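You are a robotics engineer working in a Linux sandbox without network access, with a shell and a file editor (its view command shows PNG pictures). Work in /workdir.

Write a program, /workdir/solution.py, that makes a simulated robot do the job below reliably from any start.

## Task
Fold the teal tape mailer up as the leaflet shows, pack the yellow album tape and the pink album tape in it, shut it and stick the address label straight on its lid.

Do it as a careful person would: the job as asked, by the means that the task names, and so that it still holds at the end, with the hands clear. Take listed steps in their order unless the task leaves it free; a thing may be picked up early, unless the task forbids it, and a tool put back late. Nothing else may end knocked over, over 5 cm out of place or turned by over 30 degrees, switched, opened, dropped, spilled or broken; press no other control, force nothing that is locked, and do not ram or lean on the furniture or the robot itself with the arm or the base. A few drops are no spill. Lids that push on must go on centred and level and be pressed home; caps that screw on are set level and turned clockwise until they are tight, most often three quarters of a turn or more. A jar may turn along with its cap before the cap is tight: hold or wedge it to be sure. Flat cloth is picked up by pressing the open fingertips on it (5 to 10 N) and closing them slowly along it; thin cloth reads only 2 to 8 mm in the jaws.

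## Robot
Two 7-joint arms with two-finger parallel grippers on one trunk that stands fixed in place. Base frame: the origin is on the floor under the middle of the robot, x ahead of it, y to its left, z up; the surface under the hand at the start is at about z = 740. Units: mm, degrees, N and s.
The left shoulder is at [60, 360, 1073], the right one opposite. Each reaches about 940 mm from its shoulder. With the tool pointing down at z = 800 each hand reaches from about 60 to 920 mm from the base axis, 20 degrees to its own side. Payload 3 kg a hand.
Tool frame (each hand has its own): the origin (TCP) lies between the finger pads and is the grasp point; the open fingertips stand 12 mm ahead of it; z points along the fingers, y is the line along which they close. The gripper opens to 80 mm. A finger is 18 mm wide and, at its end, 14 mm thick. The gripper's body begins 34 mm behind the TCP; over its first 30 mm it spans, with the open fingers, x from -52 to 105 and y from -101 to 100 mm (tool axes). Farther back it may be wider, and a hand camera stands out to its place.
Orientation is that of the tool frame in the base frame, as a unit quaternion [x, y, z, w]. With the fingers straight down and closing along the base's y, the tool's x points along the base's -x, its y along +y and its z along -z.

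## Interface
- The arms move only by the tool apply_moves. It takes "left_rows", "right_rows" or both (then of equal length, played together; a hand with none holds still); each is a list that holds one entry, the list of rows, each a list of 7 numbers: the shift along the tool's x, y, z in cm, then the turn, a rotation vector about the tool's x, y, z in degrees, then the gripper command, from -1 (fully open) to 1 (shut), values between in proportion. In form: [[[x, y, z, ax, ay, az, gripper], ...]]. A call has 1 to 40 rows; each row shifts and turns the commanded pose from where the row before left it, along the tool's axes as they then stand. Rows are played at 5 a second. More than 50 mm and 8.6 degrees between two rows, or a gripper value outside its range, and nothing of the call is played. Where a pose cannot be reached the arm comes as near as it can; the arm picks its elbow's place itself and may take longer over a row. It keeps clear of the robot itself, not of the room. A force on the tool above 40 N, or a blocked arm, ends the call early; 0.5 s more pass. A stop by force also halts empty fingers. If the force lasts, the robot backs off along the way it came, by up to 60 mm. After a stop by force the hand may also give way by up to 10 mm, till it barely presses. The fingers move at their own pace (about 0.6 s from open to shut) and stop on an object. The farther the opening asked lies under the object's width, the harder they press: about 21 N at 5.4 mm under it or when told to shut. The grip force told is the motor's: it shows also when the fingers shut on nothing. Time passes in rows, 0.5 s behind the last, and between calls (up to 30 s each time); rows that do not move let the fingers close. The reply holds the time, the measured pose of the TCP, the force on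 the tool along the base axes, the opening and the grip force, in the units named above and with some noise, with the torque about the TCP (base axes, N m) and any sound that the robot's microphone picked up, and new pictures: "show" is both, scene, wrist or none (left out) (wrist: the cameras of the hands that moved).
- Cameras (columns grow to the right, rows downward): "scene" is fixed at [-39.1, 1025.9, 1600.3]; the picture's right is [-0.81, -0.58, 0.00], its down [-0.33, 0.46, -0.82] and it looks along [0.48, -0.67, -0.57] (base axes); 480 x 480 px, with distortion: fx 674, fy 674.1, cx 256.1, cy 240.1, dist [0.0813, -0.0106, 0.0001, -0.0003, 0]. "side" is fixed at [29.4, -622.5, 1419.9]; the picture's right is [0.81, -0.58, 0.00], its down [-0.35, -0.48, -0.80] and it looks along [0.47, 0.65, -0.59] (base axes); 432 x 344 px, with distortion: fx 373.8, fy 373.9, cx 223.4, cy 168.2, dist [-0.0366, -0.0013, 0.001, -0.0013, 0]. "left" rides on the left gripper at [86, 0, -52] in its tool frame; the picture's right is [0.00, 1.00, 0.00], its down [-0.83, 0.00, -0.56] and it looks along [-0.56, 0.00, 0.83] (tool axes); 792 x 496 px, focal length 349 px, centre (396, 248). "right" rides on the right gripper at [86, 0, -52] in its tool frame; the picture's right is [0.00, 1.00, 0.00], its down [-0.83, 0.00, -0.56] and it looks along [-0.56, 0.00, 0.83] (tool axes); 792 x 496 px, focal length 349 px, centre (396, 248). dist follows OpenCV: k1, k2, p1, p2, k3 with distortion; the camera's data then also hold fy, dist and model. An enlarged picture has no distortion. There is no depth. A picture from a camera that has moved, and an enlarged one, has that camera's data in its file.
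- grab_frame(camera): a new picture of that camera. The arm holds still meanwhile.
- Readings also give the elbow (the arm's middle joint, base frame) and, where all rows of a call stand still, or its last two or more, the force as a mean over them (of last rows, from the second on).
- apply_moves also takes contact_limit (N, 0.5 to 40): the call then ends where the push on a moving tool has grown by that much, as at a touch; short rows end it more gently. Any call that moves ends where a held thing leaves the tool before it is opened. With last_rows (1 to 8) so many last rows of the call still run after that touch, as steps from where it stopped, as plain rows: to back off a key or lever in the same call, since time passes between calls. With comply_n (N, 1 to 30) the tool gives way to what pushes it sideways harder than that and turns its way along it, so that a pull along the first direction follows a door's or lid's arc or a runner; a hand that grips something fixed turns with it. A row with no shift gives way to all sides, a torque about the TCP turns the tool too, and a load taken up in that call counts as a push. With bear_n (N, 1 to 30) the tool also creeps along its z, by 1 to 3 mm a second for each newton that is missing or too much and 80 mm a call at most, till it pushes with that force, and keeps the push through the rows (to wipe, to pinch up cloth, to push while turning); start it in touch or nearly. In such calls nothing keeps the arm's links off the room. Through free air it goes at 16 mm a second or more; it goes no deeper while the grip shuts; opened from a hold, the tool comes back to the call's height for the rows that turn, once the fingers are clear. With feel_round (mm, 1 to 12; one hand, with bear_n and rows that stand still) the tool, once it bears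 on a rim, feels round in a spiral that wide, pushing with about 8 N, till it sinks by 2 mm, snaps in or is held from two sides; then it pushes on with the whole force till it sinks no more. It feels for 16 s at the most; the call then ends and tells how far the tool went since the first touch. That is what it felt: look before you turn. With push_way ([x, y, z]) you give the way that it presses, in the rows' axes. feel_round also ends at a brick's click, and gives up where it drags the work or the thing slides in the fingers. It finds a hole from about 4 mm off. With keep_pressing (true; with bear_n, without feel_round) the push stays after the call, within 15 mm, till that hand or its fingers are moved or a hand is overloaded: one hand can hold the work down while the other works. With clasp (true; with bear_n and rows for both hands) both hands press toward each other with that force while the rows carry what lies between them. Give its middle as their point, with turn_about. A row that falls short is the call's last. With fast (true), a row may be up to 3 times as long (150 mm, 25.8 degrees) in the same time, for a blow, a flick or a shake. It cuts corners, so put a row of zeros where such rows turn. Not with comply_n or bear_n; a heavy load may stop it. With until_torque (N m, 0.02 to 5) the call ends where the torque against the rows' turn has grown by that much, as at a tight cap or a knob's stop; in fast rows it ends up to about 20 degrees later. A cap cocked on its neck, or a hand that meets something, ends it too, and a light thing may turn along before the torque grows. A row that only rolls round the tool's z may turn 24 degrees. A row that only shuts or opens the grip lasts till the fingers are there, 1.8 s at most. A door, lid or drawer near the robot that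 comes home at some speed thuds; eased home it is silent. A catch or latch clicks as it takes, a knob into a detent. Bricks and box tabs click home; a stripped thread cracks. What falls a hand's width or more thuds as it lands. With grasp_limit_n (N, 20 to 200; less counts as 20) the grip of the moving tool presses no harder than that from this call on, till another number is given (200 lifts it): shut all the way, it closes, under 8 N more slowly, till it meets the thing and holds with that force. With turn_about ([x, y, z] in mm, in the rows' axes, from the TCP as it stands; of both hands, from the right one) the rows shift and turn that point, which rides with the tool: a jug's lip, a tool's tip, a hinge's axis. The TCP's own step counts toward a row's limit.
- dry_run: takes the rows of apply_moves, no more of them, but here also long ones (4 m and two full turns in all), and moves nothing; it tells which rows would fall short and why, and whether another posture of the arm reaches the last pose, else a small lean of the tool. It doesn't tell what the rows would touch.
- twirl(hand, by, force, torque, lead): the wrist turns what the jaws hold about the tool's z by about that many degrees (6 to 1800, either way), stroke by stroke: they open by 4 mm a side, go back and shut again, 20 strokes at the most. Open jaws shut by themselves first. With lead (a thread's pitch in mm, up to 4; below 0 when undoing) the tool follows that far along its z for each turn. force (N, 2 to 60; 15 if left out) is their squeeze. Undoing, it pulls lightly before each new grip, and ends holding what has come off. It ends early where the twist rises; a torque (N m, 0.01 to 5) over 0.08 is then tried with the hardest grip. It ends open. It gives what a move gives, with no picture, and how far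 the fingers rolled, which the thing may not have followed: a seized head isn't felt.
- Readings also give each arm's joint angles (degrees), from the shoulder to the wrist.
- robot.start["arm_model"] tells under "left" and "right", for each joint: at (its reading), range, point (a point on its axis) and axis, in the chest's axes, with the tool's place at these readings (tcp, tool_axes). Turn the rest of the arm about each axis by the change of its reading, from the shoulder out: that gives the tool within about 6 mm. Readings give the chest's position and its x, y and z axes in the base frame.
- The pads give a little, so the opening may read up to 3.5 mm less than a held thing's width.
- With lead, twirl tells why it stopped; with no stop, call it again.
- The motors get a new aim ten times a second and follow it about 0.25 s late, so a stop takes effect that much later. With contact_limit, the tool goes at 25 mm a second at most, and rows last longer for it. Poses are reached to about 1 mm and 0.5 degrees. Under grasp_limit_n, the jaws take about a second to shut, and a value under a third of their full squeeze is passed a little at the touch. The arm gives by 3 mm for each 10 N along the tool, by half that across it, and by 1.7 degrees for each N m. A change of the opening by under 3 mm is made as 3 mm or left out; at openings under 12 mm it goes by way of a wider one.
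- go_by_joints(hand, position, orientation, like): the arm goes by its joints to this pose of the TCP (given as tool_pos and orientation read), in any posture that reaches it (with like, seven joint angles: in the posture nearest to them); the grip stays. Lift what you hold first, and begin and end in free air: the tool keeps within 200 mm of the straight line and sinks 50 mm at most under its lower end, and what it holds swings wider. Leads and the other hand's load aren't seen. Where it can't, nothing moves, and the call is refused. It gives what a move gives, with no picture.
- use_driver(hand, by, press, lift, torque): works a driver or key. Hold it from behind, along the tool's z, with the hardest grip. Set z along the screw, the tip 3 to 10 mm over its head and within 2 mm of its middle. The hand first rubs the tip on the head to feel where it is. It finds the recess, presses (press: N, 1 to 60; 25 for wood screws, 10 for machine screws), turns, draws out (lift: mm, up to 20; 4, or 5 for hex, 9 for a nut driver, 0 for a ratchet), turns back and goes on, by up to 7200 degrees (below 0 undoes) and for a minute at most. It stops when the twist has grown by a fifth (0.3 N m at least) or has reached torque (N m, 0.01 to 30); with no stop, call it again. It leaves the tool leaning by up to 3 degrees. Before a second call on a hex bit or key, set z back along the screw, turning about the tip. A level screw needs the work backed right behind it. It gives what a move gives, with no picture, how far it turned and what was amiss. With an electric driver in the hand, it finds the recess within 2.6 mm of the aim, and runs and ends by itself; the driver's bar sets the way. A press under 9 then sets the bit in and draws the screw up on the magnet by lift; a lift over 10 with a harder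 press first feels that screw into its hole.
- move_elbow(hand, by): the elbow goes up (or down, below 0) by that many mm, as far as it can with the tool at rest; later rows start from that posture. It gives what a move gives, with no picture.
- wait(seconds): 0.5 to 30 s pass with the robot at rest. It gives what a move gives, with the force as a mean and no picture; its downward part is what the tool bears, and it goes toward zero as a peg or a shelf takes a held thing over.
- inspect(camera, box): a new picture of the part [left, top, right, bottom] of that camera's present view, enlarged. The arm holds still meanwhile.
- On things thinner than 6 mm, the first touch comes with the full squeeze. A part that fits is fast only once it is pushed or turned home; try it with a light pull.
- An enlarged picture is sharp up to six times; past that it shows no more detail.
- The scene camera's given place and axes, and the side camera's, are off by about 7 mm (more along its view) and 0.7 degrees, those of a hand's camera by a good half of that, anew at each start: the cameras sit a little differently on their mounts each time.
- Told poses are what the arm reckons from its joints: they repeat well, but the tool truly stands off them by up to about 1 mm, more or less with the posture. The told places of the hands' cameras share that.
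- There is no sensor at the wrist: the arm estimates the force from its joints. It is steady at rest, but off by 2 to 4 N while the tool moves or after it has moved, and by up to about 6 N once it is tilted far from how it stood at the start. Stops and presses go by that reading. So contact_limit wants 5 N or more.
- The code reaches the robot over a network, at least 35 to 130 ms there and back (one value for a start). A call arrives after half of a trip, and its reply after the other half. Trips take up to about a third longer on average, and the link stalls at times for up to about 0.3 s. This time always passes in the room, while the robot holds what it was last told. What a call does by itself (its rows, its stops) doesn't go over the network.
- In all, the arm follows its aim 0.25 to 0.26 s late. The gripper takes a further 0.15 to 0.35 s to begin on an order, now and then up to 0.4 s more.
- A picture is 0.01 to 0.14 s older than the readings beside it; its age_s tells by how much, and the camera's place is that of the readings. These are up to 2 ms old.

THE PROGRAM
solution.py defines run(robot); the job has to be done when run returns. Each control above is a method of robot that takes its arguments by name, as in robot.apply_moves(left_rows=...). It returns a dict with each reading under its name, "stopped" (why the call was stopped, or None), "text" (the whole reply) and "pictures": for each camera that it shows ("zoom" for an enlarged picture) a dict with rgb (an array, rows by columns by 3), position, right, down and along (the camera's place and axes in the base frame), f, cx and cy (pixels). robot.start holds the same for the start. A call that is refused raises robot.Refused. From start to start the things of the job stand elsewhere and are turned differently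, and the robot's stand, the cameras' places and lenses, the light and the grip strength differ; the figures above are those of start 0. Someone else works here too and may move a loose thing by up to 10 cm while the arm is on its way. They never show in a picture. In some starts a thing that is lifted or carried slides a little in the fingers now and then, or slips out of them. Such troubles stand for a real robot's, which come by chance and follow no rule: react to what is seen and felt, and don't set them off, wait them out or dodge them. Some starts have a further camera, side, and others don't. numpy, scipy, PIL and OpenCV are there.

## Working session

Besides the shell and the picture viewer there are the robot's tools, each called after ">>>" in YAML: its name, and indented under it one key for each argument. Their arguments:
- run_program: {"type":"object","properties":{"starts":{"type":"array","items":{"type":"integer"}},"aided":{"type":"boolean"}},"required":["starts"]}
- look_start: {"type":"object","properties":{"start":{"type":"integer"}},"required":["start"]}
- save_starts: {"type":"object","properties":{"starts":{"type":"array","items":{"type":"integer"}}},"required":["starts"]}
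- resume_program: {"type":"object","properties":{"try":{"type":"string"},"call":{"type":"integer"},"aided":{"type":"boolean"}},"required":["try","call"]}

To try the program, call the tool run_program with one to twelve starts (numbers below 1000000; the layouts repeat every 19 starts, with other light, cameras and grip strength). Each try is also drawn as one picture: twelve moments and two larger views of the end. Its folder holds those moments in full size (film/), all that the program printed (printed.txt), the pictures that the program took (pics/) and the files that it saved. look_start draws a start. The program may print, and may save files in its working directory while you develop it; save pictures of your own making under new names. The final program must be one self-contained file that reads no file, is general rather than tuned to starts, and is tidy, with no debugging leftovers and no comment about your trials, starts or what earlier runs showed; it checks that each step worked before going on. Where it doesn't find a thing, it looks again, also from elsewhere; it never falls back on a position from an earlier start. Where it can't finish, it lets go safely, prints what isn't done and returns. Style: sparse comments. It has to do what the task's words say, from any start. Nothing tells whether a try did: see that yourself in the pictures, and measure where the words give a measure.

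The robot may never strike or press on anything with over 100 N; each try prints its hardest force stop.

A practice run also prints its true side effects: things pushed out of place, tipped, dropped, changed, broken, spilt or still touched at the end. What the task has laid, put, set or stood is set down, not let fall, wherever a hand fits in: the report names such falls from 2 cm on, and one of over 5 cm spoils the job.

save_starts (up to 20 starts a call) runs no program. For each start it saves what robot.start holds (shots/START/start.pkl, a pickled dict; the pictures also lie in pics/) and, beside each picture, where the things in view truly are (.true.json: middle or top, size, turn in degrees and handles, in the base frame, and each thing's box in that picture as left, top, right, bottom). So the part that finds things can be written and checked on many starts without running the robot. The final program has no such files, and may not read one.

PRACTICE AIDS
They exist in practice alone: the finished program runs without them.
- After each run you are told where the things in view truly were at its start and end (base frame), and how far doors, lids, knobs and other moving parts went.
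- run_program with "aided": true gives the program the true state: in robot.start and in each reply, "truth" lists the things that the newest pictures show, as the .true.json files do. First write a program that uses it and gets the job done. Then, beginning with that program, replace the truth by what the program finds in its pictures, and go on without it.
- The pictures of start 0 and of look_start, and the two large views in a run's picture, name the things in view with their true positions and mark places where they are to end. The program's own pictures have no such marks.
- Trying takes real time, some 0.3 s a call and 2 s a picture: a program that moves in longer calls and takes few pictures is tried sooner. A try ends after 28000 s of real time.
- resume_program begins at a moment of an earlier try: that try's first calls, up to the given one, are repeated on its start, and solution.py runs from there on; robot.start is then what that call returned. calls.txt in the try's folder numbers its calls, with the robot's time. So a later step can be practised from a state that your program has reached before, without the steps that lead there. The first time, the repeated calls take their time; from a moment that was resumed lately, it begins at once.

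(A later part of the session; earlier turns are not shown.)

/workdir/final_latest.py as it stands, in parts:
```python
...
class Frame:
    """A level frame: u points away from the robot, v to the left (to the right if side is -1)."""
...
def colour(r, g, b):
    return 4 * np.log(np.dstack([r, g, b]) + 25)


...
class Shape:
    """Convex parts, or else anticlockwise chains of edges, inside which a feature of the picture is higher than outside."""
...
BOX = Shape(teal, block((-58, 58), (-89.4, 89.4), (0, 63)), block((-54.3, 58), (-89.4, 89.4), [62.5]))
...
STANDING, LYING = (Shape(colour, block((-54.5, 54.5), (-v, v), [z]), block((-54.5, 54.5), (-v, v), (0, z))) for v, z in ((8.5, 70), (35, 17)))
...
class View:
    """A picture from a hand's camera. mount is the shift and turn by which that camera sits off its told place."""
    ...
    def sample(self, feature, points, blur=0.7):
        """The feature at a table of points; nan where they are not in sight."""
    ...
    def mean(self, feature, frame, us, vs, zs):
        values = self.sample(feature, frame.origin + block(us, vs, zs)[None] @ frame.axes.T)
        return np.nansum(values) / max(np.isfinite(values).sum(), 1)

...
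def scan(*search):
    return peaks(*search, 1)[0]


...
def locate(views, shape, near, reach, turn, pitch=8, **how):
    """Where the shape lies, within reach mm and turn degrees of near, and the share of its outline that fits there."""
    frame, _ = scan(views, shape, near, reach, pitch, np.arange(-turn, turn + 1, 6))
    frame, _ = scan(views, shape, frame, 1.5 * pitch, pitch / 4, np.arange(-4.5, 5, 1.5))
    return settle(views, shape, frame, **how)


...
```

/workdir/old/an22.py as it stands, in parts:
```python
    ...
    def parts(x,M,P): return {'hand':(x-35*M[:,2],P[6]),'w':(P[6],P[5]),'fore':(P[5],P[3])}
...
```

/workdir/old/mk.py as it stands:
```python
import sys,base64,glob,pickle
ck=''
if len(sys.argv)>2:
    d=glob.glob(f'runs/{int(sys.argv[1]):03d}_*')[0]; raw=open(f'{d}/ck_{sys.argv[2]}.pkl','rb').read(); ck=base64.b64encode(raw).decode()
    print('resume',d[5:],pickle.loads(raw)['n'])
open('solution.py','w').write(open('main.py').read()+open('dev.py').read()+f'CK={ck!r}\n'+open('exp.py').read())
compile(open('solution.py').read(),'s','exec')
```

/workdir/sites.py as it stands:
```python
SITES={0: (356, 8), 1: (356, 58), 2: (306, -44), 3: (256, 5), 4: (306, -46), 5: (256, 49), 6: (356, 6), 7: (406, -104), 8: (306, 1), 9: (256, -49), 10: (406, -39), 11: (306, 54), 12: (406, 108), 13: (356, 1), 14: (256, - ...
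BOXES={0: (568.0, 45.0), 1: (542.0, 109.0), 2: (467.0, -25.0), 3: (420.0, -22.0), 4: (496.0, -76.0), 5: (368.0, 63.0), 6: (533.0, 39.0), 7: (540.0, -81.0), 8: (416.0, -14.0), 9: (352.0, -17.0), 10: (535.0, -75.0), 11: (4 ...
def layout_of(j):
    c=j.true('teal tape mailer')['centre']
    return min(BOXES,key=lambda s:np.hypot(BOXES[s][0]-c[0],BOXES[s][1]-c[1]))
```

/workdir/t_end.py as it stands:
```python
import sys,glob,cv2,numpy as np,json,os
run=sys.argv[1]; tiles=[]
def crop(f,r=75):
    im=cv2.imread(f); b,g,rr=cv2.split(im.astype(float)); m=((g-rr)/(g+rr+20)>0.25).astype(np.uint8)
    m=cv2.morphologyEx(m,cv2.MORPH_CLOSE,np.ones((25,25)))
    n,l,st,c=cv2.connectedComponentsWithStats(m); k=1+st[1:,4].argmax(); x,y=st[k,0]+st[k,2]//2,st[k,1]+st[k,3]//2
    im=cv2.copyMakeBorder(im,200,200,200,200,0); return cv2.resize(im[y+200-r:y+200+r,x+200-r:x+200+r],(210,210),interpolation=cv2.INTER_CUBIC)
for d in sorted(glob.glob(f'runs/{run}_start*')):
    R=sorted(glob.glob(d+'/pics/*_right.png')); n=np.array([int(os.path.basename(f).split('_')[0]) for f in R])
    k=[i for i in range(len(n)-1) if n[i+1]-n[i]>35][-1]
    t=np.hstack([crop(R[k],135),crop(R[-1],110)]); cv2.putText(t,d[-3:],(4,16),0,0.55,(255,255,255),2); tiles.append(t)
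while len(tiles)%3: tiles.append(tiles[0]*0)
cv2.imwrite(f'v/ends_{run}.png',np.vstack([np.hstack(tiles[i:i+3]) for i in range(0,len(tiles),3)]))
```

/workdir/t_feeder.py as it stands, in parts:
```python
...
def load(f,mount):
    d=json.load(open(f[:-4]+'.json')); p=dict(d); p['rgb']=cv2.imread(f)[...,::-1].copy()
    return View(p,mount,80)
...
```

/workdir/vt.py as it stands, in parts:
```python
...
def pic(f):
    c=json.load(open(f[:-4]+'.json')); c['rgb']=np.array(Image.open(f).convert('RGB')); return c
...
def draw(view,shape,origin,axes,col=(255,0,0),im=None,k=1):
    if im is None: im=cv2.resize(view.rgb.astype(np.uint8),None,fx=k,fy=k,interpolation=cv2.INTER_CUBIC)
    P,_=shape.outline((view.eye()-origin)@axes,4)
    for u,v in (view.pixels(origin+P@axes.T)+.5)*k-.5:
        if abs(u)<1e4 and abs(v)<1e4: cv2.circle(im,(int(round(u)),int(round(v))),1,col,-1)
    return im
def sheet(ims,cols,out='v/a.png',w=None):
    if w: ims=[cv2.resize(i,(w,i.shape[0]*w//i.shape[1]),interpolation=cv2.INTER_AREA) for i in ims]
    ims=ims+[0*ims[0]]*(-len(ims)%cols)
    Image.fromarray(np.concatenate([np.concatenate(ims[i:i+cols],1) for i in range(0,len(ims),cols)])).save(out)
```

```bash
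cd /workdir && cat t_chg.py && cat t_259.py && cat vt.py && ls runs/147_start270/pics | sed -n 1,200p | tr '\n' ' ' && cat runs/147_start270/printed.txt | head -20 && sed -n 130,185p runs/147_start270/calls.txt | cut -c1-150
```

```text
from vt import *
from multiprocessing import Pool
T,S=pickle.load(open('set.pkl','rb'))
C=[]
for f in sorted(glob.glob('runs/*/snaps.pkl')):
    d=os.path.dirname(f); sn=pickle.load(open(f,'rb'))
    fs=[g for g in sorted(glob.glob(d+'/pics/*.png'),key=lambda g:int(os.path.basename(g).split('_')[0])) if not os.path.basename(g).startswith('000') and g[-8:] in('left.png','ight.png')]
    if not any(s['line']=='spot_change' for s in sn) or len(fs)<len(sn): continue
    fs=fs[len(fs)-len(sn):]; b=None
    for s,g in zip(sn,fs):
        if s['line'] in('pack_tape','bring','experiment') and s['cam']=='right': b=g
        if s['line']=='spot_change' and b and 'right' in g: C.append((b,g,s['box'][0],s['mount']))
d='runs/146_start259/pics/'
C+=[(d+'130_right.png',d+n+'_right.png',vec(477,148,740),np.zeros(6)) for n in('150','165')]
def step2(self,shape,points,across,blur=0.7):
    change=self.sample(shape.feature,points-across,blur)-self.sample(shape.feature,points+across,blur)
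    change=change if change.ndim==2 else np.linalg.norm(change,axis=2)
    return change-1.25*self.before.step(shape,points,across,blur) if self.before else change
step1=View.step
def one(c):
    b,g,box,m=c; st=int(g.split('start')[1].split('/')[0]); e=SITES[st%19][0]
    v=View(pic(g),m,80); v.before=View(pic(b),m,80); mid=(T[st%19][:2]+box[:2])/2; out=[]
    for x,stp in((mid[0],step1),(max(mid[0],e+160),step1),(max(mid[0],e+160),step2)):
        View.step=stp
        f,sc=max((scan([v],Shape(colour,sh.parts[0]),Frame((x,mid[1],740),0),(150,300),6,range(0,180,6)) for sh in(STANDING,LYING)),key=lambda q:q[1])
        out.append((round(float(sc),2),int(f.origin[0]-e),int(f.origin[1])))
    return out,g[5:17]+g[-14:-10]
with Pool(2) as p: R=sorted(p.map(one,C))
print(len(R))
for o,g in R[:22]: print(g,*o)
print([o[2][0] for o,g in R[22:]])
from vt import *
d='runs/146_start259/pics/'
b=View(pic(d+'130_right.png'),np.zeros(6),80); ims=[]
for n in('150','165'):
    v=View(pic(d+n+'_right.png'),np.zeros(6),80); v.before=b
    print(n,(v.position-b.position).round(1),np.degrees(Rotation.from_matrix(b.axes.T@v.axes).magnitude()).round(2),json.load(open(d+n+'_right.json'))['age_s'])
    between=Frame(((604+477)/2,(-236+148)/2,740),0)
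    for shape in(STANDING,LYING):
        s=Shape(colour,shape.parts[0]); f,sc=scan([v],s,between,(150,300),6,range(0,180,6)); print(f.origin,f.yaw,round(sc,2))
        if shape is STANDING: im=np.clip(128+2*(v.rgb-b.rgb),0,255).astype(np.uint8)
        draw(v,s,f.origin,f.axes,im=im)
    ims.append(im)
sheet(ims,2,w=600)
import json,glob,pickle,time,sys,os
from PIL import Image
exec(open('p_base.py').read()+open('p_eyes.py').read())
from sites import SITES
def pic(f):
    c=json.load(open(f[:-4]+'.json')); c['rgb']=np.array(Image.open(f).convert('RGB')); return c
class D:
    def __init__(s,d):
        s.d=d; s.start=int(d.split('start')[1]); s.mounts={h:np.zeros(6) for h in SIDE}
        s.files=[f for f in sorted(glob.glob(d+'/*.png')) if not os.path.basename(f).startswith('000')]
        s.snaps=pickle.load(open(d+'/snaps.pkl','rb')) if os.path.exists(d+'/snaps.pkl') else None
        if not s.snaps: s.snaps=None
        s.known=s.snaps[3]['known'] if s.snaps else pickle.load(open(d+'/known.pkl','rb'))
        if os.path.exists(d+'/mounts.pkl'): s.mounts=pickle.load(open(d+'/mounts.pkl','rb'))
    def view(s,i,w=80):
        f=s.files[i]; return View(pic(f),s.mounts['left' if 'left' in f else 'right'],w)
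    def true(s,name,i=None,add=90):
        t=(s.known if i is None else s.snaps[i]['known'])[name]; return Frame((*t['centre'][:2],740),t['yaw']+add)
def diff(f,g,mod=360):
    d=g.local(f.origin); return f"({d[0]:5.1f},{d[1]:5.1f},{(f.yaw-g.yaw+mod/2)%mod-mod/2:5.1f})"
def draw(view,shape,origin,axes,col=(255,0,0),im=None,k=1):
    if im is None: im=cv2.resize(view.rgb.astype(np.uint8),None,fx=k,fy=k,interpolation=cv2.INTER_CUBIC)
    P,_=shape.outline((view.eye()-origin)@axes,4)
    for u,v in (view.pixels(origin+P@axes.T)+.5)*k-.5:
        if abs(u)<1e4 and abs(v)<1e4: cv2.circle(im,(int(round(u)),int(round(v))),1,col,-1)
    return im
def sheet(ims,cols,out='v/a.png',w=None):
    if w: ims=[cv2.resize(i,(w,i.shape[0]*w//i.shape[1]),interpolation=cv2.INTER_AREA) for i in ims]
    ims=ims+[0*ims[0]]*(-len(ims)%cols)
    Image.fromarray(np.concatenate([np.concatenate(ims[i:i+cols],1) for i in range(0,len(ims),cols)])).save(out)
000_left.json 000_left.png 000_right.json 000_right.png 000_scene.json 000_scene.png 000_side.json 000_side.png 006_left.json 006_left.png 007_right.json 007_right.png 012_left.json 012_left.png 013_right.json 013_right.png 015_left.json 015_left.png 017_right.json 017_right.png 022_left.json 022_left.png 023_right.json 023_right.png 026_left.json 026_left.png 027_right.json 027_right.png 052_left.json 052_left.png 131_right.json 131_right.png 132_left.json 132_left.png 133_right.json 133_right.png 134_left.json 134_left.png 136_right.json 136_right.png 138_right.json 138_right.png 150_left.json 150_left.png 151_right.json 151_right.png 152_right.json 152_right.png 153_right.json 153_right.png 154_right.json 154_right.png 156_right.json 156_right.png 159_right.json 159_right.png 165_left.json 165_left.png 166_right.json 166_right.png 167_right.json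 167_right.png 168_right.json 168_right.png 169_right.json 169_right.png 171_right.json 171_right.png 174_right.json 174_right.png Trying again: the tape is not in the right hand.
Trying again: the fallen tape is not to be seen.
Stopped: stopped in row 6 (right hand): the force on the tool passed its limit at 48 N (the readings are from after the stop); the commanded pose is now the measured one. Not done: packing the tapes, shutting the mailer, sticking the label on.
130 288.2 s go_by_joints
131 289.0 s go_by_joints
132 289.1 s grab_frame
133 289.1 s grab_frame
134 289.4 s grab_frame
135 289.5 s grab_frame
136 291.5 s grab_frame
137 294.1 s apply_moves
138 294.1 s grab_frame
139 297.4 s apply_moves
140 297.5 s grab_frame
141 299.8 s dry_run
142 302.5 s apply_moves
143 304.3 s apply_moves
144 307.2 s apply_moves
145 308.2 s apply_moves
146 310.7 s apply_moves
147 311.5 s go_by_joints
148 312.3 s go_by_joints
```

```bash
cd /workdir && python3 t_end.py 147; cat dev.py; cat mk.py
```

```text
# ---- dev shim
import pickle, base64
LOG=[];SNAPS=[]
class Counted:
    def __init__(s, r, n=0):
        s.r=r; s.n=n; s.start=r.start; s.Refused=r.Refused; s.truth=r.start.get('truth',[]); s.known={t['name']:t for t in s.truth}
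    def __getattr__(s, k):
        f=getattr(s.r,k)
        def g(**kw):
            o=f(**kw); s.n+=1
            if isinstance(o,dict) and 'left_joint angles' in o: LOG.append((k,kw,{q:v for q,v in o.items() if q not in('pictures','truth')}))
            if isinstance(o,dict) and o.get('truth'): s.truth=o['truth']; s.known.update({t['name']:t for t in s.truth})
            return o
        return g
ABBR={'front wall':'fw','back wall':'bw','lid':'lid','tuck flap':'tuck'}
def _tr(self):
    o=[]; head=[]
    for t in self.robot.truth:
        n=t['name'].replace('teal tape mailer','').strip()
        if 'now' in t:
            v=t['now']; k=ABBR.get(n) or ''.join(w[0] for w in n.split())
            if abs(v)>=1.5 and (abs(v-90)>=1.5 or k in('lid','tuck','llw','rlw') or k not in self.done90): o.append(f"{k}={v:.0f}")
            if k=='bw' and getattr(self,'fine',0): o.append(f'BW={v:.1f}')
            if abs(v-90)<1.5: self.done90.add(k)
            else: self.done90.discard(k)
        elif n=='' and self.box is not None:
            c=self.box.local(t['centre']); head=[f"box({c[0]:.0f},{c[1]:.0f},{c[2]:.0f}) y{t['yaw']+90-self.box.yaw:.0f} t{t['tilt']}"]
        elif ('album' in n or n=='address label') and self.box is not None and 'centre' in t:
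            c=self.box.local(t['centre'])
            if np.hypot(c[0],c[1])<150: o.append(f"~{n[0].upper()}({c[0]:.0f},{c[1]:.0f},{c[2]:.0f})y{t['yaw']-self.box.yaw:.0f}t{t['tilt']}")
    A={t['name'][17:]:t['now'] for t in self.robot.truth if 'now' in t}
    for h in SIDE:
        if all(h+k in A for k in(' outer wall',' wall top',' inner wall')):
            a=np.cumsum([A[h+k] for k in(' outer wall',' wall top',' inner wall')])
            if a[2]>240 and getattr(self,'locking',None)==h: head.append(f"tab({88+vec(61.5,6.5,62)@cos(a):.1f},{1.4+vec(61.5,6.5,62)@sin(a):.1f})o{a[0]:.1f}")
    return ' '.join(head+sorted(o))
def _tell(self,tag,*hands):
    if not hasattr(self,'done90'): self.done90=set()
    self.locking=hands[0] if hands and tag[:2] in('ho','sq','pr','lk') else None
    self.fine=tag[:2]=='zz' or tag in('u97','lean7','square','r90','hooked','sq0')
    a=self.arms; r=a.last; f=self.box or Frame((0,0,740),0); o=[]
    for h in hands:
        p,M=a.pose(h); q=f.local(p+M@vec(0,0,12)); F=f.axes.T@a.force(h)
        o.append(f"{h[0].upper()}({q[0]:.0f},{q[1]:.0f},{q[2]:.1f}) F({F[0]:.0f},{F[1]:.0f},{F[2]:.0f}) w{a.width(h)}")
    snd=[l for l in r['text'].split('\n') if any(k in l for k in('sound','click','thud'))]
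    with open('trace.txt','a') as fh: print(f"{tag} #{self.robot.n} t{r['clock']:.0f}",*o,_tr(self),*snd,file=fh)
    if tag in('fail','end'): print(tag,f"t{r['clock']:.0f}",*o,_tr(self))
def _true(self,name): return self.robot.known.get(name)
def _tframe(self,name,add=90):
    t=_true(self,name); return Frame((*t['centre'][:2],740),t['yaw']+add)
def _mark(self,name):
    import cloudless
def _enc(v):
    if type(v).__module__ in('builtins','numpy'):
        return {k:_enc(x) for k,x in v.items()} if type(v) is dict else [_enc(x) for x in v] if type(v) is list else v
    return {'__cls':type(v).__name__,'d':{k:_enc(x) for k,x in v.__dict__.items() if k not in('robot','arms')}}
def _dec(v,j):
    if type(v) is dict and '__cls' in v:
        o=object.__new__(globals()[v['__cls']]); o.__dict__.update({k:_dec(x,j) for k,x in v['d'].items()})
        if v['__cls']=='Eyes': o.robot=j.robot
        return o
    return {k:_dec(x,j) for k,x in v.items()} if type(v) is dict else [_dec(x,j) for x in v] if type(v) is list else v
def _mark(self,name):
    st={k:_enc(v) for k,v in self.__dict__.items() if k not in('robot','arms','go','wait')}
    pickle.dump(dict(n=self.robot.n,aim=self.arms.aim,goal=self.arms.goal,st=st,known=self.robot.known),open(f'ck_{name}.pkl','wb'))
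    with open('trace.txt','a') as fh: print(f'[ck {name} #{self.robot.n}]',file=fh)
_look0=Job.look
def _look(self,*cams):
    if 'MOCK' in globals(): return [None]*len(cams)
    out=[]
    for c in cams:
        out+=_look0(self,c)
        SNAPS.append(dict(n=self.robot.n,cam=c,known=dict(self.robot.known),truth=self.robot.truth,box=self.box and (self.box.origin,self.box.yaw),pose=self.arms.pose(c),w=self.arms.width(c),mount=self.mounts[c].copy(),skew=self.skew,line=__import__('sys')._getframe(1).f_code.co_name))
    return out
def _seen(self,what,f,share):
    o=f'  > {what} {share:.2f}'
    if f is not None:
        o+=f' ({f.origin[0]:.0f},{f.origin[1]:.0f},{f.yaw:.0f})'; K=self.robot.known; T=None
        if K and 'mailer' in what: T=self.tframe('teal tape mailer')
        if K and 'label' in what and 'address label' in K: T=self.tframe('address label')
        if K and 'tapes' in what and len(self.slots)==2 and 'pink album tape' in K and 'yellow album tape' in K:
            y,p=(self.tframe(c+' album tape',0) for c in('yellow','pink')); T=Frame((y.origin+p.origin)/2,y.yaw)
        if T: d=T.local(f.origin); o+=f' err({d[0]:.1f},{d[1]:.1f},{(f.yaw-T.yaw+90)%180-90:.1f})'
    if 'MOCK' not in globals():
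        with open('trace.txt','a') as fh: print(o,file=fh)
Job.look=_look; Job.seen=_seen; Job.snap=_look
def _note(self,lines,stop):
    o=[re.sub(r'out of reach, approached as far as the arm can: ','short ',t)[:170] for t in lines if 'out of reach' in t]+([stop[:90]] if stop else [])
    if o and 'MOCK' not in globals():
        with open('trace.txt','a') as fh: print('  !',self.robot.n,*o,file=fh)
Arms.note=_note
Arms.force=lambda self,hand: np.array(self.last.get(hand + '_mean force', self.last[hand + '_force']), float)
Job.tell=_tell; Job.true=_true; Job.tframe=_tframe; Job.mark=_mark
def begin(robot):
    ck=pickle.loads(base64.b64decode(CK)) if CK else None
    robot.start.setdefault('pictures',{})
    j=Job(Counted(robot,ck['n'] if ck else 0))
    if ck:
        j.arms.aim={h:(*a,ck['gap'][h]) for h,a in ck['aim'].items()} if 'gap' in ck else ck['aim']
        j.arms.goal=dict(j.arms.aim)
        j.robot.known={**ck['known'],**j.robot.known}
        for k,v in ck['st'].items(): setattr(j,k,_dec(v,j))
    return j
def run(robot):
    j=begin(robot)
    try: experiment(j)
    except Failed as e:
        print('FAILED',e); j.tell('fail','left','right')
        with suppress(Failed): j.let_go()
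    if 'MOCK' not in globals(): pickle.dump(LOG,open('log.pkl','wb')); pickle.dump(SNAPS,open('snaps.pkl','wb'))
def mock_lid(j):
    f=j.box
    MOCK.extra['lid']=np.array([f.at(u,v,z) for u in(55,58) for v,z in((-77,62),(77,62),(-129,105),(129,105),(-129,148),(129,148),(-73,228),(73,228))])
def mock_took(j):
    del MOCK.O['yellow a' if 'yellow a' in MOCK.O else 'pink alb']
def mock_eyes(j):
    G=globals(); MOCK.free=True
    def rack():
        y,p=(j.tframe(c+' album tape',0) for c in('yellow','pink')); return Frame((y.origin+p.origin)/2,y.yaw)
    def find(self,what,search,least,sure=0):
        if os.environ.get('AGAIN'):
            for place in ((445, 185, 325, 25, 20), (415, 285, 325, -20, 20)): self.look_from(*place)
            self.tell('again')
        if what=='the mat': e,l=SITES[MOCK.layout]; return Frame((e+4,l+617,740),0)
        if what=='the flat mailer': self.look_from(470,140,290,110,0); self.tell('P2'); return j.tframe('teal tape mailer')
        if what=='the mailer': return self.box
        if what=='the label': return j.tframe('address label')
        return rack() if 'tapes' in what else self.label_place()
    class V:
        def mean(s,f,fr,us,vs,zs): return vs[0]/100 if f is rosy else f is wood
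    Job.has_filled=lambda s,b:True; Job.next_slot=lambda s,v:s.slots[0]
    Job.find=find; Job.spot_tapes=lambda s,*a:(rack(),1); Job.spot_mat=lambda s,v:(None,0); Job.look=lambda s,*h:[V() for _ in h]; Job.calibrate=lambda s,v,f:(f,1)
    G['settle']=G['locate']=lambda v,s,f,*a,**k:(f,1); G['fit']=lambda *a,**k:(np.zeros(6),1)
import os
import sys,base64,glob,pickle,os
def source(exp='exp.py',ck=''):
    return ''.join(open(f).read() for f in('p_base.py','p_eyes.py','p_job.py','dev.py') if os.path.exists(f))+f'CK={ck!r}\n'+open(exp).read()
if __name__=='__main__':
    ck=''
    if len(sys.argv)>2:
        a=sys.argv[1].split(':'); d=glob.glob(f'runs/{int(a[0]):03d}_*'+('' if len(a)<2 else 'start'+a[1]))[0]; raw=open(f'{d}/ck_{sys.argv[2]}.pkl','rb').read(); ck=base64.b64encode(raw).decode()
        print('resume',d[5:],pickle.loads(raw)['n'])
    s=source(ck=ck); compile(s,'s','exec'); open('solution.py','w').write(s)
```

```bash
cd /workdir && cat > t_270.py <<'E'
from vt import *
d='runs/147_start270/pics/'
b=View(pic(d+'133_right.png'),np.zeros(6),80); ims=[]
for n in ('131','133','136'):
    print(n, pic(d+n+'_right.png')['position'])
ims=[b.rgb.astype(np.uint8)]
for n in('153','168'):
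    v=View(pic(d+n+'_right.png'),np.zeros(6),80)
    print(n,(v.position-b.position).round(1),np.degrees(Rotation.from_matrix(b.axes.T@v.axes).magnitude()).round(2),json.load(open(d+n+'_right.json'))['age_s'])
    ims+=[v.rgb.astype(np.uint8),np.clip(128+2*(v.rgb-b.rgb),0,255).astype(np.uint8)]
sheet(ims,2,w=600)
E
python3 t_270.py; cat runs/147_start270/calls.txt | wc -l; ls runs/147_start270
```

```text
131 [335.3, -283.8, 1155.1]
133 [335.4, -283.7, 1155.1]
136 [335.2, -283.8, 1155.1]
153 [-0.9  0.8 -0.3] 0.31 0.013
168 [-1.   0.9 -0.2] 0.31 0.025
148
calls.txt
film
film.png
pics
printed.txt
solution.py
```

View /workdir/v/a.png

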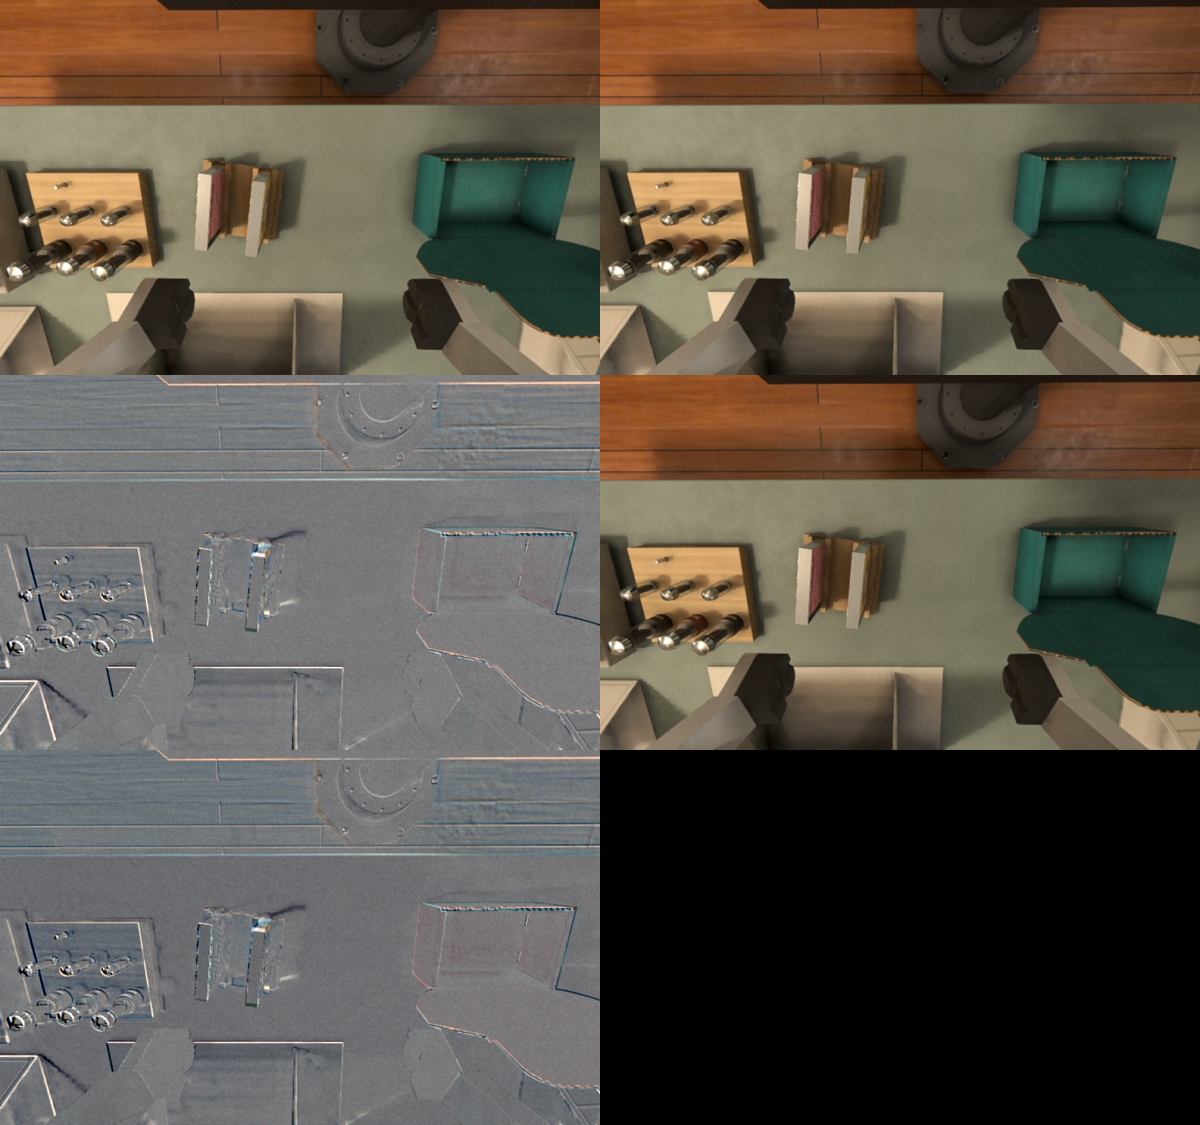

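View /workdir/v/ends_147.png

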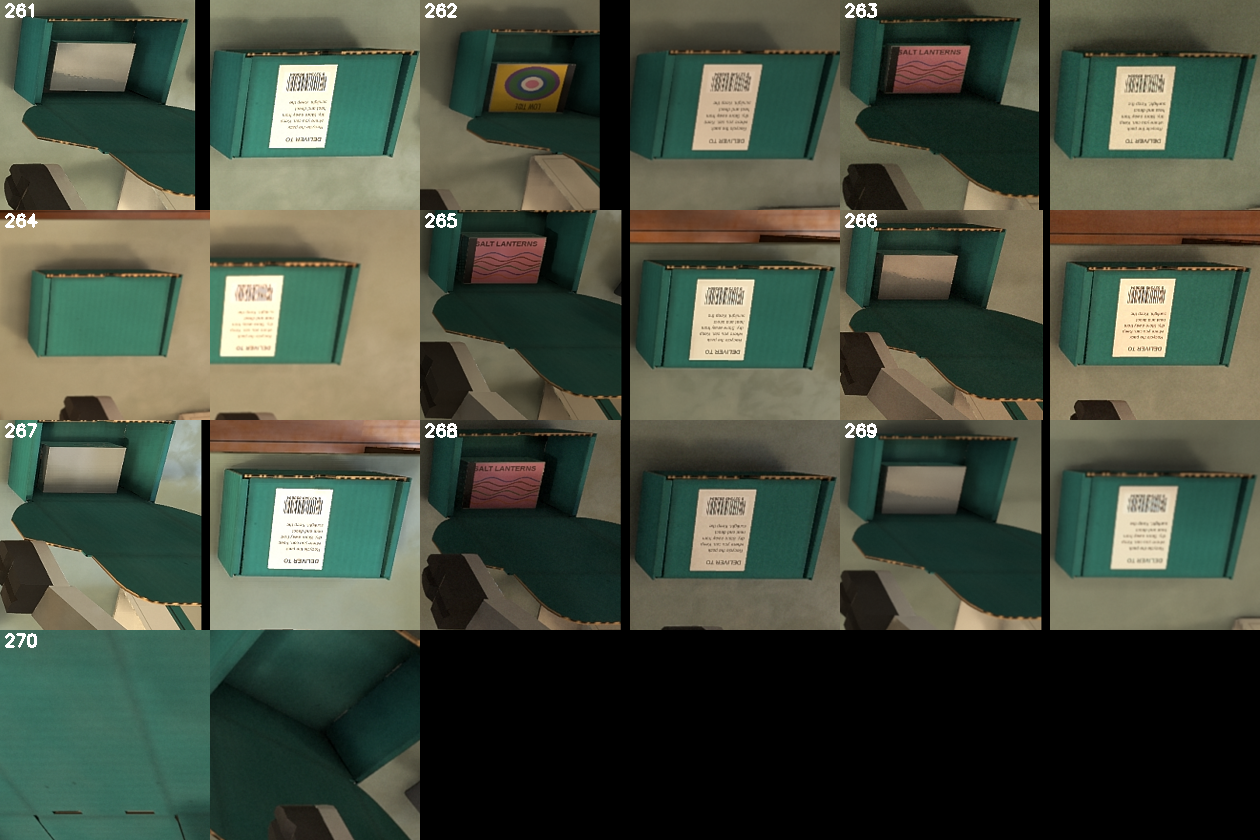

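```bash
cd /workdir && cat > t_270b.py <<'E'
from vt import *
T,S=pickle.load(open('set.pkl','rb'))
d='runs/147_start270/pics/'
e,l=SITES[270%19]; print(e,l,T[270%19])
b=View(pic(d+'133_right.png'),np.zeros(6),80); ims=[]
L=View(pic(d+'132_left.png'),np.zeros(6),80)
x=max(e+72,min(440,e+165)); box,sh=locate([L,b],BOX,Frame((x,max(l+40,-45,371-x),740),0),110,24); print(box.origin,box.yaw,sh)
for n in('153','168'):
    v=View(pic(d+n+'_right.png'),np.zeros(6),80); v.before=b
    mid=(T[270%19][:2]+box.origin[:2])/2
    between=Frame((max(mid[0],e+160),mid[1],740),0)
    im=v.rgb.astype(np.uint8)
    for shape in(STANDING,LYING):
        s=Shape(colour,shape.parts[0]); f,sc=scan([v],s,between,(150,300),6,range(0,180,6)); print(f.origin,f.yaw,round(sc,2))
        draw(v,s,f.origin,f.axes,im=im)
    ims.append(im)
sheet(ims,2,w=600)
E
python3 t_270b.py; sed -n 135,148p runs/147_start270/calls.txt
```

```text
306 -46 [ 459. -380.  172.  415.  279.    3.]
[439.84561741 -10.06407176 740.        ] 0.5041616718561494 0.3923076923076923
[478.         -33.03203588 740.        ] 90 0.29
[538.         -15.03203588 740.        ] 90 0.26
[478.         -33.03203588 740.        ] 90 0.28
[538.         -15.03203588 740.        ] 90 0.24
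135 289.5 s grab_frame
136 291.5 s grab_frame
137 294.1 s apply_moves
138 294.1 s grab_frame
139 297.4 s apply_moves
140 297.5 s grab_frame
141 299.8 s dry_run
142 302.5 s apply_moves
143 304.3 s apply_moves
144 307.2 s apply_moves
145 308.2 s apply_moves
146 310.7 s apply_moves
147 311.5 s go_by_joints
148 312.3 s go_by_joints
```

View /workdir/v/a.png

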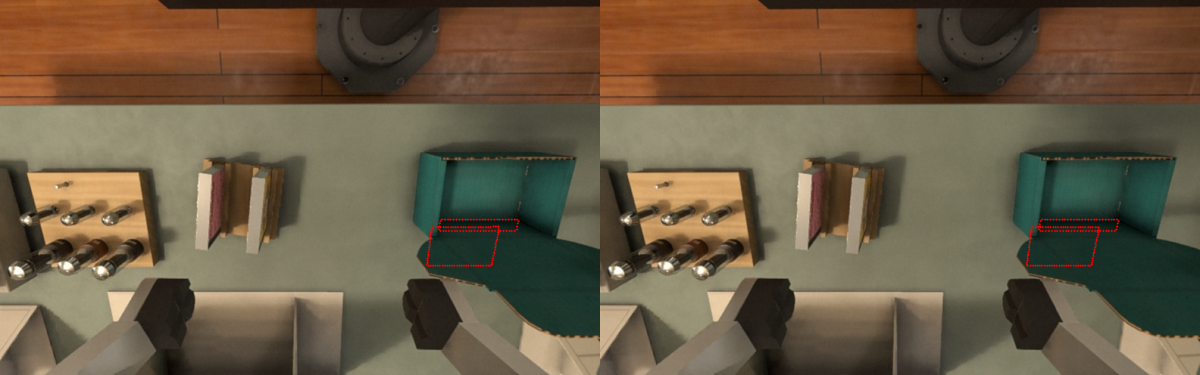

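```bash
cd /workdir && cat > t_270c.py <<'E'
from vt import *
d='runs/147_start270/pics/'
for n in('131','133','135','136','151','152','153','166','167','168'):
    if not os.path.exists(d+n+'_right.png'): continue
    im=pic(d+n+'_right.png')['rgb'].astype(float)
    print(n,*[im[y:y+14,x:x+24].mean((0,1)).round(1) for x,y in((610,240),(610,275),(610,330),(440,250),(100,50))],im[330:344,610:634].std((0,1)).round(1))
ims=[]
for n in('133','153'):
    im=pic(d+n+'_right.png')['rgb'].astype(np.float32)
    c=cv2.GaussianBlur(colour(*cv2.split(im)),(0,0),2)
    ims.append(c)
o=[np.clip((c[180:400,520:792]-12)*50,0,255).astype(np.uint8) for c in ims]+[np.clip(128+(ims[1]-ims[0])[180:400,520:792]*120,0,255).astype(np.uint8)]
sheet([cv2.resize(i,None,fx=1.5,fy=1.5) for i in o],3)
E
python3 t_270c.py
```

```text
131 [51.  94.4 81. ] [29.7 55.6 47.2] [24.2 47.3 38.7] [121.2 117.9  94.3] [149.9  82.9  39.1] [2.  1.8 1.7]
133 [ 55.8 102.2  87.9] [32.9 60.5 51.7] [26.5 51.3 42.1] [130.7 127.2 102.2] [161.6  89.9  43.1] [1.9 1.7 1.6]
136 [51.4 95.5 81.7] [30.3 56.6 48. ] [24.4 47.6 38.9] [122.  118.9  95.2] [151.1  83.4  39.2] [2.  1.7 1.6]
151 [ 57.1 105.1  90.3] [32.7 59.9 51.2] [27.6 52.9 43.5] [134.  130.5 104.8] [166.3  93.   44.7] [2.  1.9 1.8]
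152 [52.8 98.2 84.3] [29.9 55.4 47.1] [25.1 48.8 40.1] [125.1 122.1  97.8] [155.7  86.7  41.2] [1.9 1.8 1.7]
153 [53.6 99.5 85.3] [30.1 56.1 47.7] [25.8 49.9 41. ] [126.4 123.1  98.6] [157.1  87.3  41.5] [1.8 1.7 1.7]
166 [53.5 99.5 85.2] [30.7 56.9 48.6] [25.9 50.  41.2] [126.9 123.6  99.1] [157.7  87.6  41.7] [1.9 1.8 1.7]
167 [ 58.2 107.4  92.1] [33.7 61.6 52.6] [28.4 54.4 44.6] [136.5 133.  106.8] [169.5  94.7  45.7] [2.  1.8 1.6]
168 [51.1 95.1 81.6] [28.7 53.9 45.9] [24.3 47.5 38.8] [121.3 118.1  94.6] [150.7  83.6  39.3] [1.6 1.4 1.5]
```

View /workdir/v/a.png

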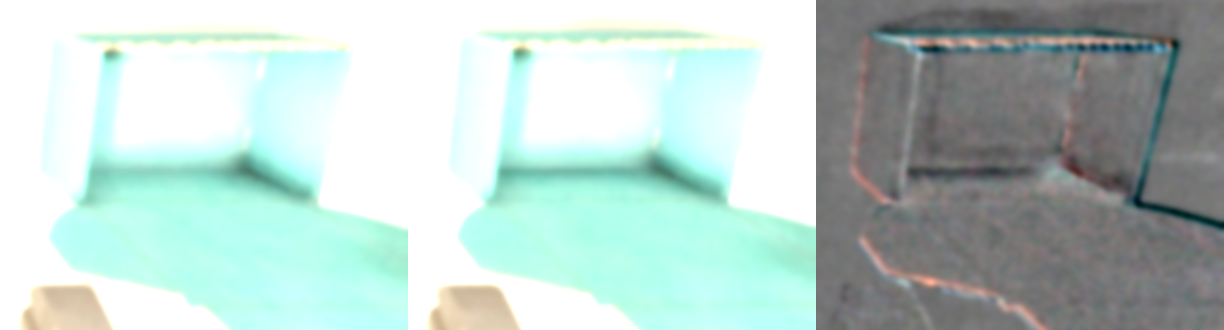

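```bash
cd /workdir && cat > t_270d.py <<'E'
from vt import *
ims=[]
for d,a,ns in(('runs/147_start270/pics/','133',('131','136','153','168')),('runs/146_start259/pics/','130',('150','165'))):
  b=View(pic(d+a+'_right.png'),np.zeros(6),80)
  for n in ns:
    v=View(pic(d+n+'_right.png'),np.zeros(6),80)
    xs,ys=np.meshgrid(np.arange(300,620,1.),np.arange(-500,150,1.),indexing='ij'); P=np.dstack([xs,ys,0*xs+760])
    A,B=(np.nan_to_num(w.sample(colour,P,1),nan=18).astype(np.float32).mean(2) for w in(b,v))
    win=cv2.createHanningWindow(A.shape[::-1],cv2.CV_32F)
    print(d[5:17],n,np.round(cv2.phaseCorrelate(A.copy(),B.copy(),win)[0],2),(v.position-b.position).round(1),np.degrees(Rotation.from_matrix(b.axes.T@v.axes).as_rotvec()).round(2),pic(d+n+'_right.png')['age_s'],pic(d+a+'_right.png')['age_s'])
    ims.append(np.dstack([np.clip(128+(B-A-np.median(B-A))*120,0,255).astype(np.uint8)]*3))
sheet(ims,2,w=560)
E
python3 t_270d.py; sed -n 126,137p runs/147_start270/calls.txt
```

```text
147_start270 131 [0.53 0.03] [-0.1 -0.1  0. ] [-0.01 -0.    0.02] 0.04 0.026
147_start270 136 [ 0.32 -0.17] [-0.2 -0.1  0. ] [ 0.   -0.01 -0.02] 0.016 0.026
147_start270 153 [0.58 0.4 ] [-0.9  0.8 -0.3] [-0.25 -0.18  0.04] 0.013 0.026
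147_start270 168 [0.44 0.18] [-1.   0.9 -0.2] [-0.25 -0.17  0.02] 0.025 0.026
146_start259 150 [ 1.88 -7.68] [ 0.3 -0.7 -0.2] [ 0.07  0.33 -0.11] 0.05 0.04
146_start259 165 [0.86 0.14] [-0.3 -0.3  0.1] [-0.02  0.2  -0.02] 0.04 0.04
126 280.1 s grab_frame
127 285.2 s apply_moves
128 285.9 s apply_moves
129 287.5 s apply_moves
130 288.2 s go_by_joints
131 289.0 s go_by_joints
132 289.1 s grab_frame
133 289.1 s grab_frame
134 289.4 s grab_frame
135 289.5 s grab_frame
136 291.5 s grab_frame
137 294.1 s apply_moves
```

View /workdir/v/a.png

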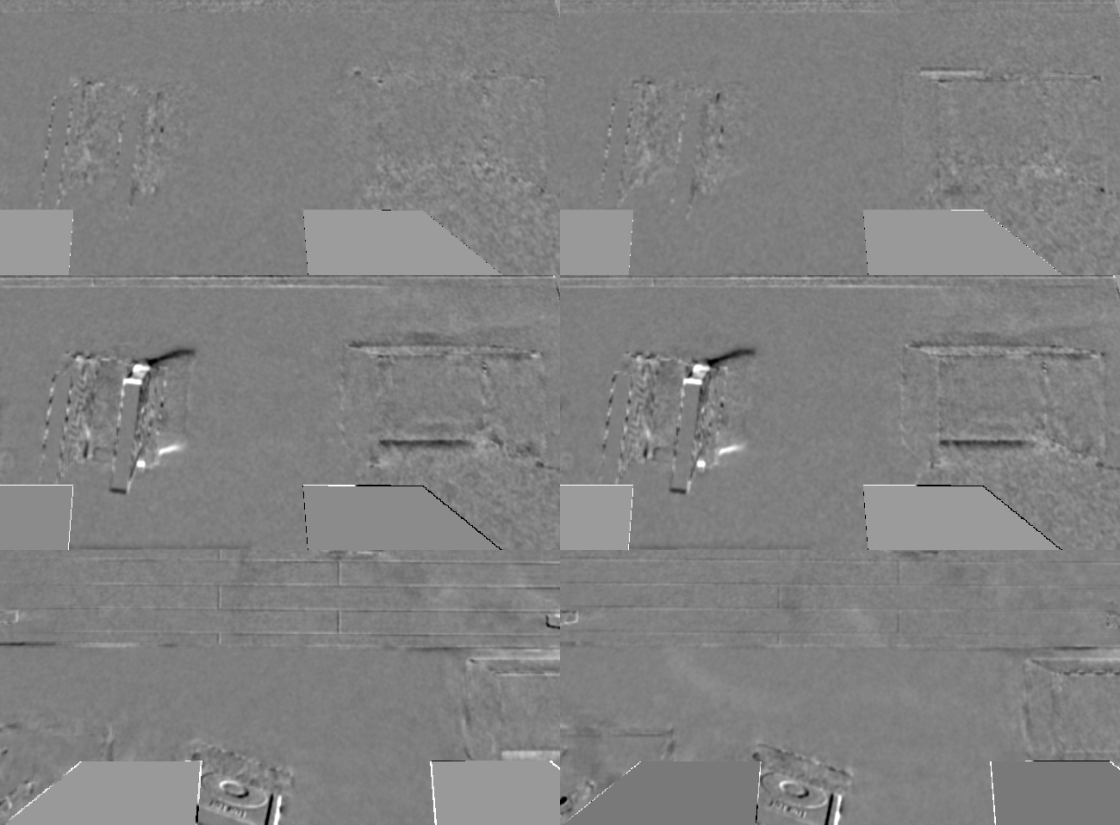

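```bash
cd /workdir && cat runs/147_start262/printed.txt; ls runs/147_start262/pics | grep png | tr '\n' ' '; grep -n -i "stop" runs/147_start262/calls.txt | head; sed -n 125,215p runs/147_start262/calls.txt | awk '{printf "%s:%s:%s ", $1,$2,substr($4,1,5)}'; cat e_drop3.py; cat e_full.py; cat t_end.py
```

```text
Trying again: the tape is not in the right hand.
Trying again: the tape is not in the right hand.
The mailer is folded, packed, shut and labelled.
000_left.png 000_right.png 000_scene.png 000_side.png 006_left.png 007_right.png 012_left.png 013_right.png 016_left.png 017_right.png 022_left.png 023_right.png 026_left.png 027_right.png 053_left.png 132_right.png 134_left.png 135_right.png 136_left.png 137_right.png 139_right.png 151_left.png 152_right.png 153_right.png 154_right.png 155_right.png 157_left.png 158_right.png 160_right.png 167_left.png 168_right.png 174_right.png 175_left.png 176_right.png 185_right.png 186_left.png 187_right.png 188_right.png 189_right.png 190_right.png 192_right.png 204_left.png 205_right.png 206_right.png 207_right.png 208_right.png 210_right.png 223_left.png 224_right.png 231_right.png 232_left.png 233_right.png 276_left.png 277_right.png 278_left.png 279_right.png 280_left.png 281_right.png 286_right.png 298_left.png 311_left.png 312_right.png 313_left.png 314_right.png 125:289.4:grab_ 126:289.5:grab_ 127:295.9:apply 128:295.9:grab_ 129:297.7:apply 130:299.3:apply 131:301.4:apply 132:303.0:apply 133:307.9:apply 134:308.0:grab_ 135:308.0:grab_ 136:310.6:apply 137:312.2:apply 138:316.1:apply 139:319.1:apply 140:320.8:go_by 141:320.8:grab_ 142:320.9:grab_ 143:320.9:grab_ 144:323.4:apply 145:328.7:apply 146:330.9:apply 147:333.1:apply 148:337.5:apply 149:339.0:apply 150:340.7:go_by 151:340.8:grab_ 152:340.9:grab_ 153:340.9:grab_ 154:341.2:grab_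 155:341.2:grab_ 156:343.2:grab_ 157:345.8:apply 158:345.8:grab_ 159:349.3:dry_r 160:352.3:apply 161:356.1:apply 162:357.7:apply 163:360.7:apply 164:362.2:apply 165:366.1:apply 166:366.9:go_by 167:368.4:go_by 168:368.4:grab_ 169:368.5:grab_ 170:368.7:grab_ 171:368.8:grab_ 172:370.9:grab_ 173:373.6:apply 174:373.6:grab_ 175:377.1:dry_r 176:379.8:apply 177:384.1:apply 178:385.7:apply 179:388.2:apply 180:393.1:apply 181:397.2:apply 182:400.3:apply 183:402.3:apply 184:403.2:go_by 185:407.2:apply 186:407.2:grab_ 187:407.3:grab_ 188:409.1:apply 189:410.7:apply 190:415.1:apply 191:418.0:apply 192:419.3:go_by 193:419.3:grab_ 194:419.4:grab_ 195:419.4:grab_ 196:421.9:apply 197:426.4:apply 198:428.6:apply 199:430.7:apply 200:436.5:apply 201:441.2:apply 202:446.7:apply 203:449.0:apply 204:452.1:apply 205:455.7:wait 206:460.2:apply 207:461.7:apply 208:465.9:apply 209:469.0:apply 210:469.8:apply 211:474.2:apply 212:478.9:apply 213:483.7:apply 214:486.1:apply 215:488.7:apply def note(*a):
    with open('trace.txt','a') as fh: print(*a,file=fh)
def experiment(j):
    rng=np.random.default_rng(SEED); st=dict(n=0)
    Job.mark=lambda s,n:None
    take,sc,sg=Job.take_tape,Job.spot_change,Job.sight_tape
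    def tapes(): return [(t['name'][0],np.round(j.rack.local(t['centre'])).astype(int).tolist(),round(t['yaw']-j.rack.yaw)%180,t['tilt']) for t in j.robot.truth if 'album' in t['name']]
    def take2(j):
        take(j); st['n']+=1
        if st['n']==WHICH:
            p,M,_=j.arms.goal['right']
            if AT=='mid':
                j.go({'right':[to(j.rack.at(OFF,3,162),M),to(j.rack.at(OFF,3,82),M,speed=60),jaws(21,rest=4),to(j.rack.at(OFF,3,162),M,speed=80)]})
            elif AT is None:
                v=-35 if 35 in j.slots else 35
                q=j.rack.at(rng.uniform(-15,15),v-np.sign(v)*OFF,128)
                j.go({'right':[to(q,rot(j.rack.dir(1,0,0),-5*np.sign(v))@M,speed=80),jaws(50,rest=4),to(p,M)]})
            else:
                b=j.box.of('right'); path=line(j.arms.goal['right'],j.arms.travel('right',j.gate(),b.tip(-20,70,170,b.tool(90,-28),speed=150)))
                k=int(AT*len(path)); j.go({'right':[to(q,N,0 if i<k-2 else 40,245) for i,(q,N,_) in enumerate(path)]})
            j.go({'right':[jaws(0,rest=3)]})
            j.expect_grip('right',13,19,'the tape')
    def sc2(j,b):
        f=sc(j,b); note('TRUE',tapes(),f and j.rack.local(f.origin).round()); return f
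    def sg2(j,n):
        try: r=sg(j,n)
        finally: note('TRUE',tapes())
        note('SEEN',r[0] is LYING,j.rack.local(r[1]+r[2]@vec(0,0,8.5 if r[0] is LYING else 35)).round()); return r
    Job.take_tape,Job.spot_change,Job.sight_tape=take2,sc2,sg2
    j.stray=None
    j.pack(); j.look('right'); j.tell('packed'); j.close(); j.tell('end')
def experiment(j):
    if 'MOCK' in globals(): mock_eyes(j)
    j.erect(); j.pack(); j.close(); j.label(); j.tell('end')
import sys,glob,cv2,numpy as np,json,os
run=sys.argv[1]; tiles=[]
def crop(f,r=75):
    im=cv2.imread(f); b,g,rr=cv2.split(im.astype(float)); m=((g-rr)/(g+rr+20)>0.25).astype(np.uint8)
    m=cv2.morphologyEx(m,cv2.MORPH_CLOSE,np.ones((25,25)))
    n,l,st,c=cv2.connectedComponentsWithStats(m); k=1+st[1:,4].argmax(); x,y=st[k,0]+st[k,2]//2,st[k,1]+st[k,3]//2
    im=cv2.copyMakeBorder(im,200,200,200,200,0); return cv2.resize(im[y+200-r:y+200+r,x+200-r:x+200+r],(210,210),interpolation=cv2.INTER_CUBIC)
for d in sorted(glob.glob(f'runs/{run}_start*')):
    R=sorted(glob.glob(d+'/pics/*_right.png')); n=np.array([int(os.path.basename(f).split('_')[0]) for f in R])
    k=[i for i in range(len(n)-1) if n[i+1]-n[i]>35][-1]
    t=np.hstack([crop(R[k],135),crop(R[-1],110)]); cv2.putText(t,d[-3:],(4,16),0,0.55,(255,255,255),2); tiles.append(t)
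while len(tiles)%3: tiles.append(tiles[0]*0)
cv2.imwrite(f'v/ends_{run}.png',np.vstack([np.hstack(tiles[i:i+3]) for i in range(0,len(tiles),3)]))
```

```bash
cd /workdir && cat > t_262.py <<'E'
from vt import *
d='runs/147_start262/pics/'
ims=[]
for n in('135','154','160','189','192','207','210','224'):
    f=glob.glob(d+n+'_*.png')[0]; im=pic(f)['rgb'].copy(); cv2.putText(im,n,(8,30),0,1,(255,255,0),2); ims.append(im)
sheet(ims,2,w=600)
E
python3 t_262.py
```

```text
(no output)
```

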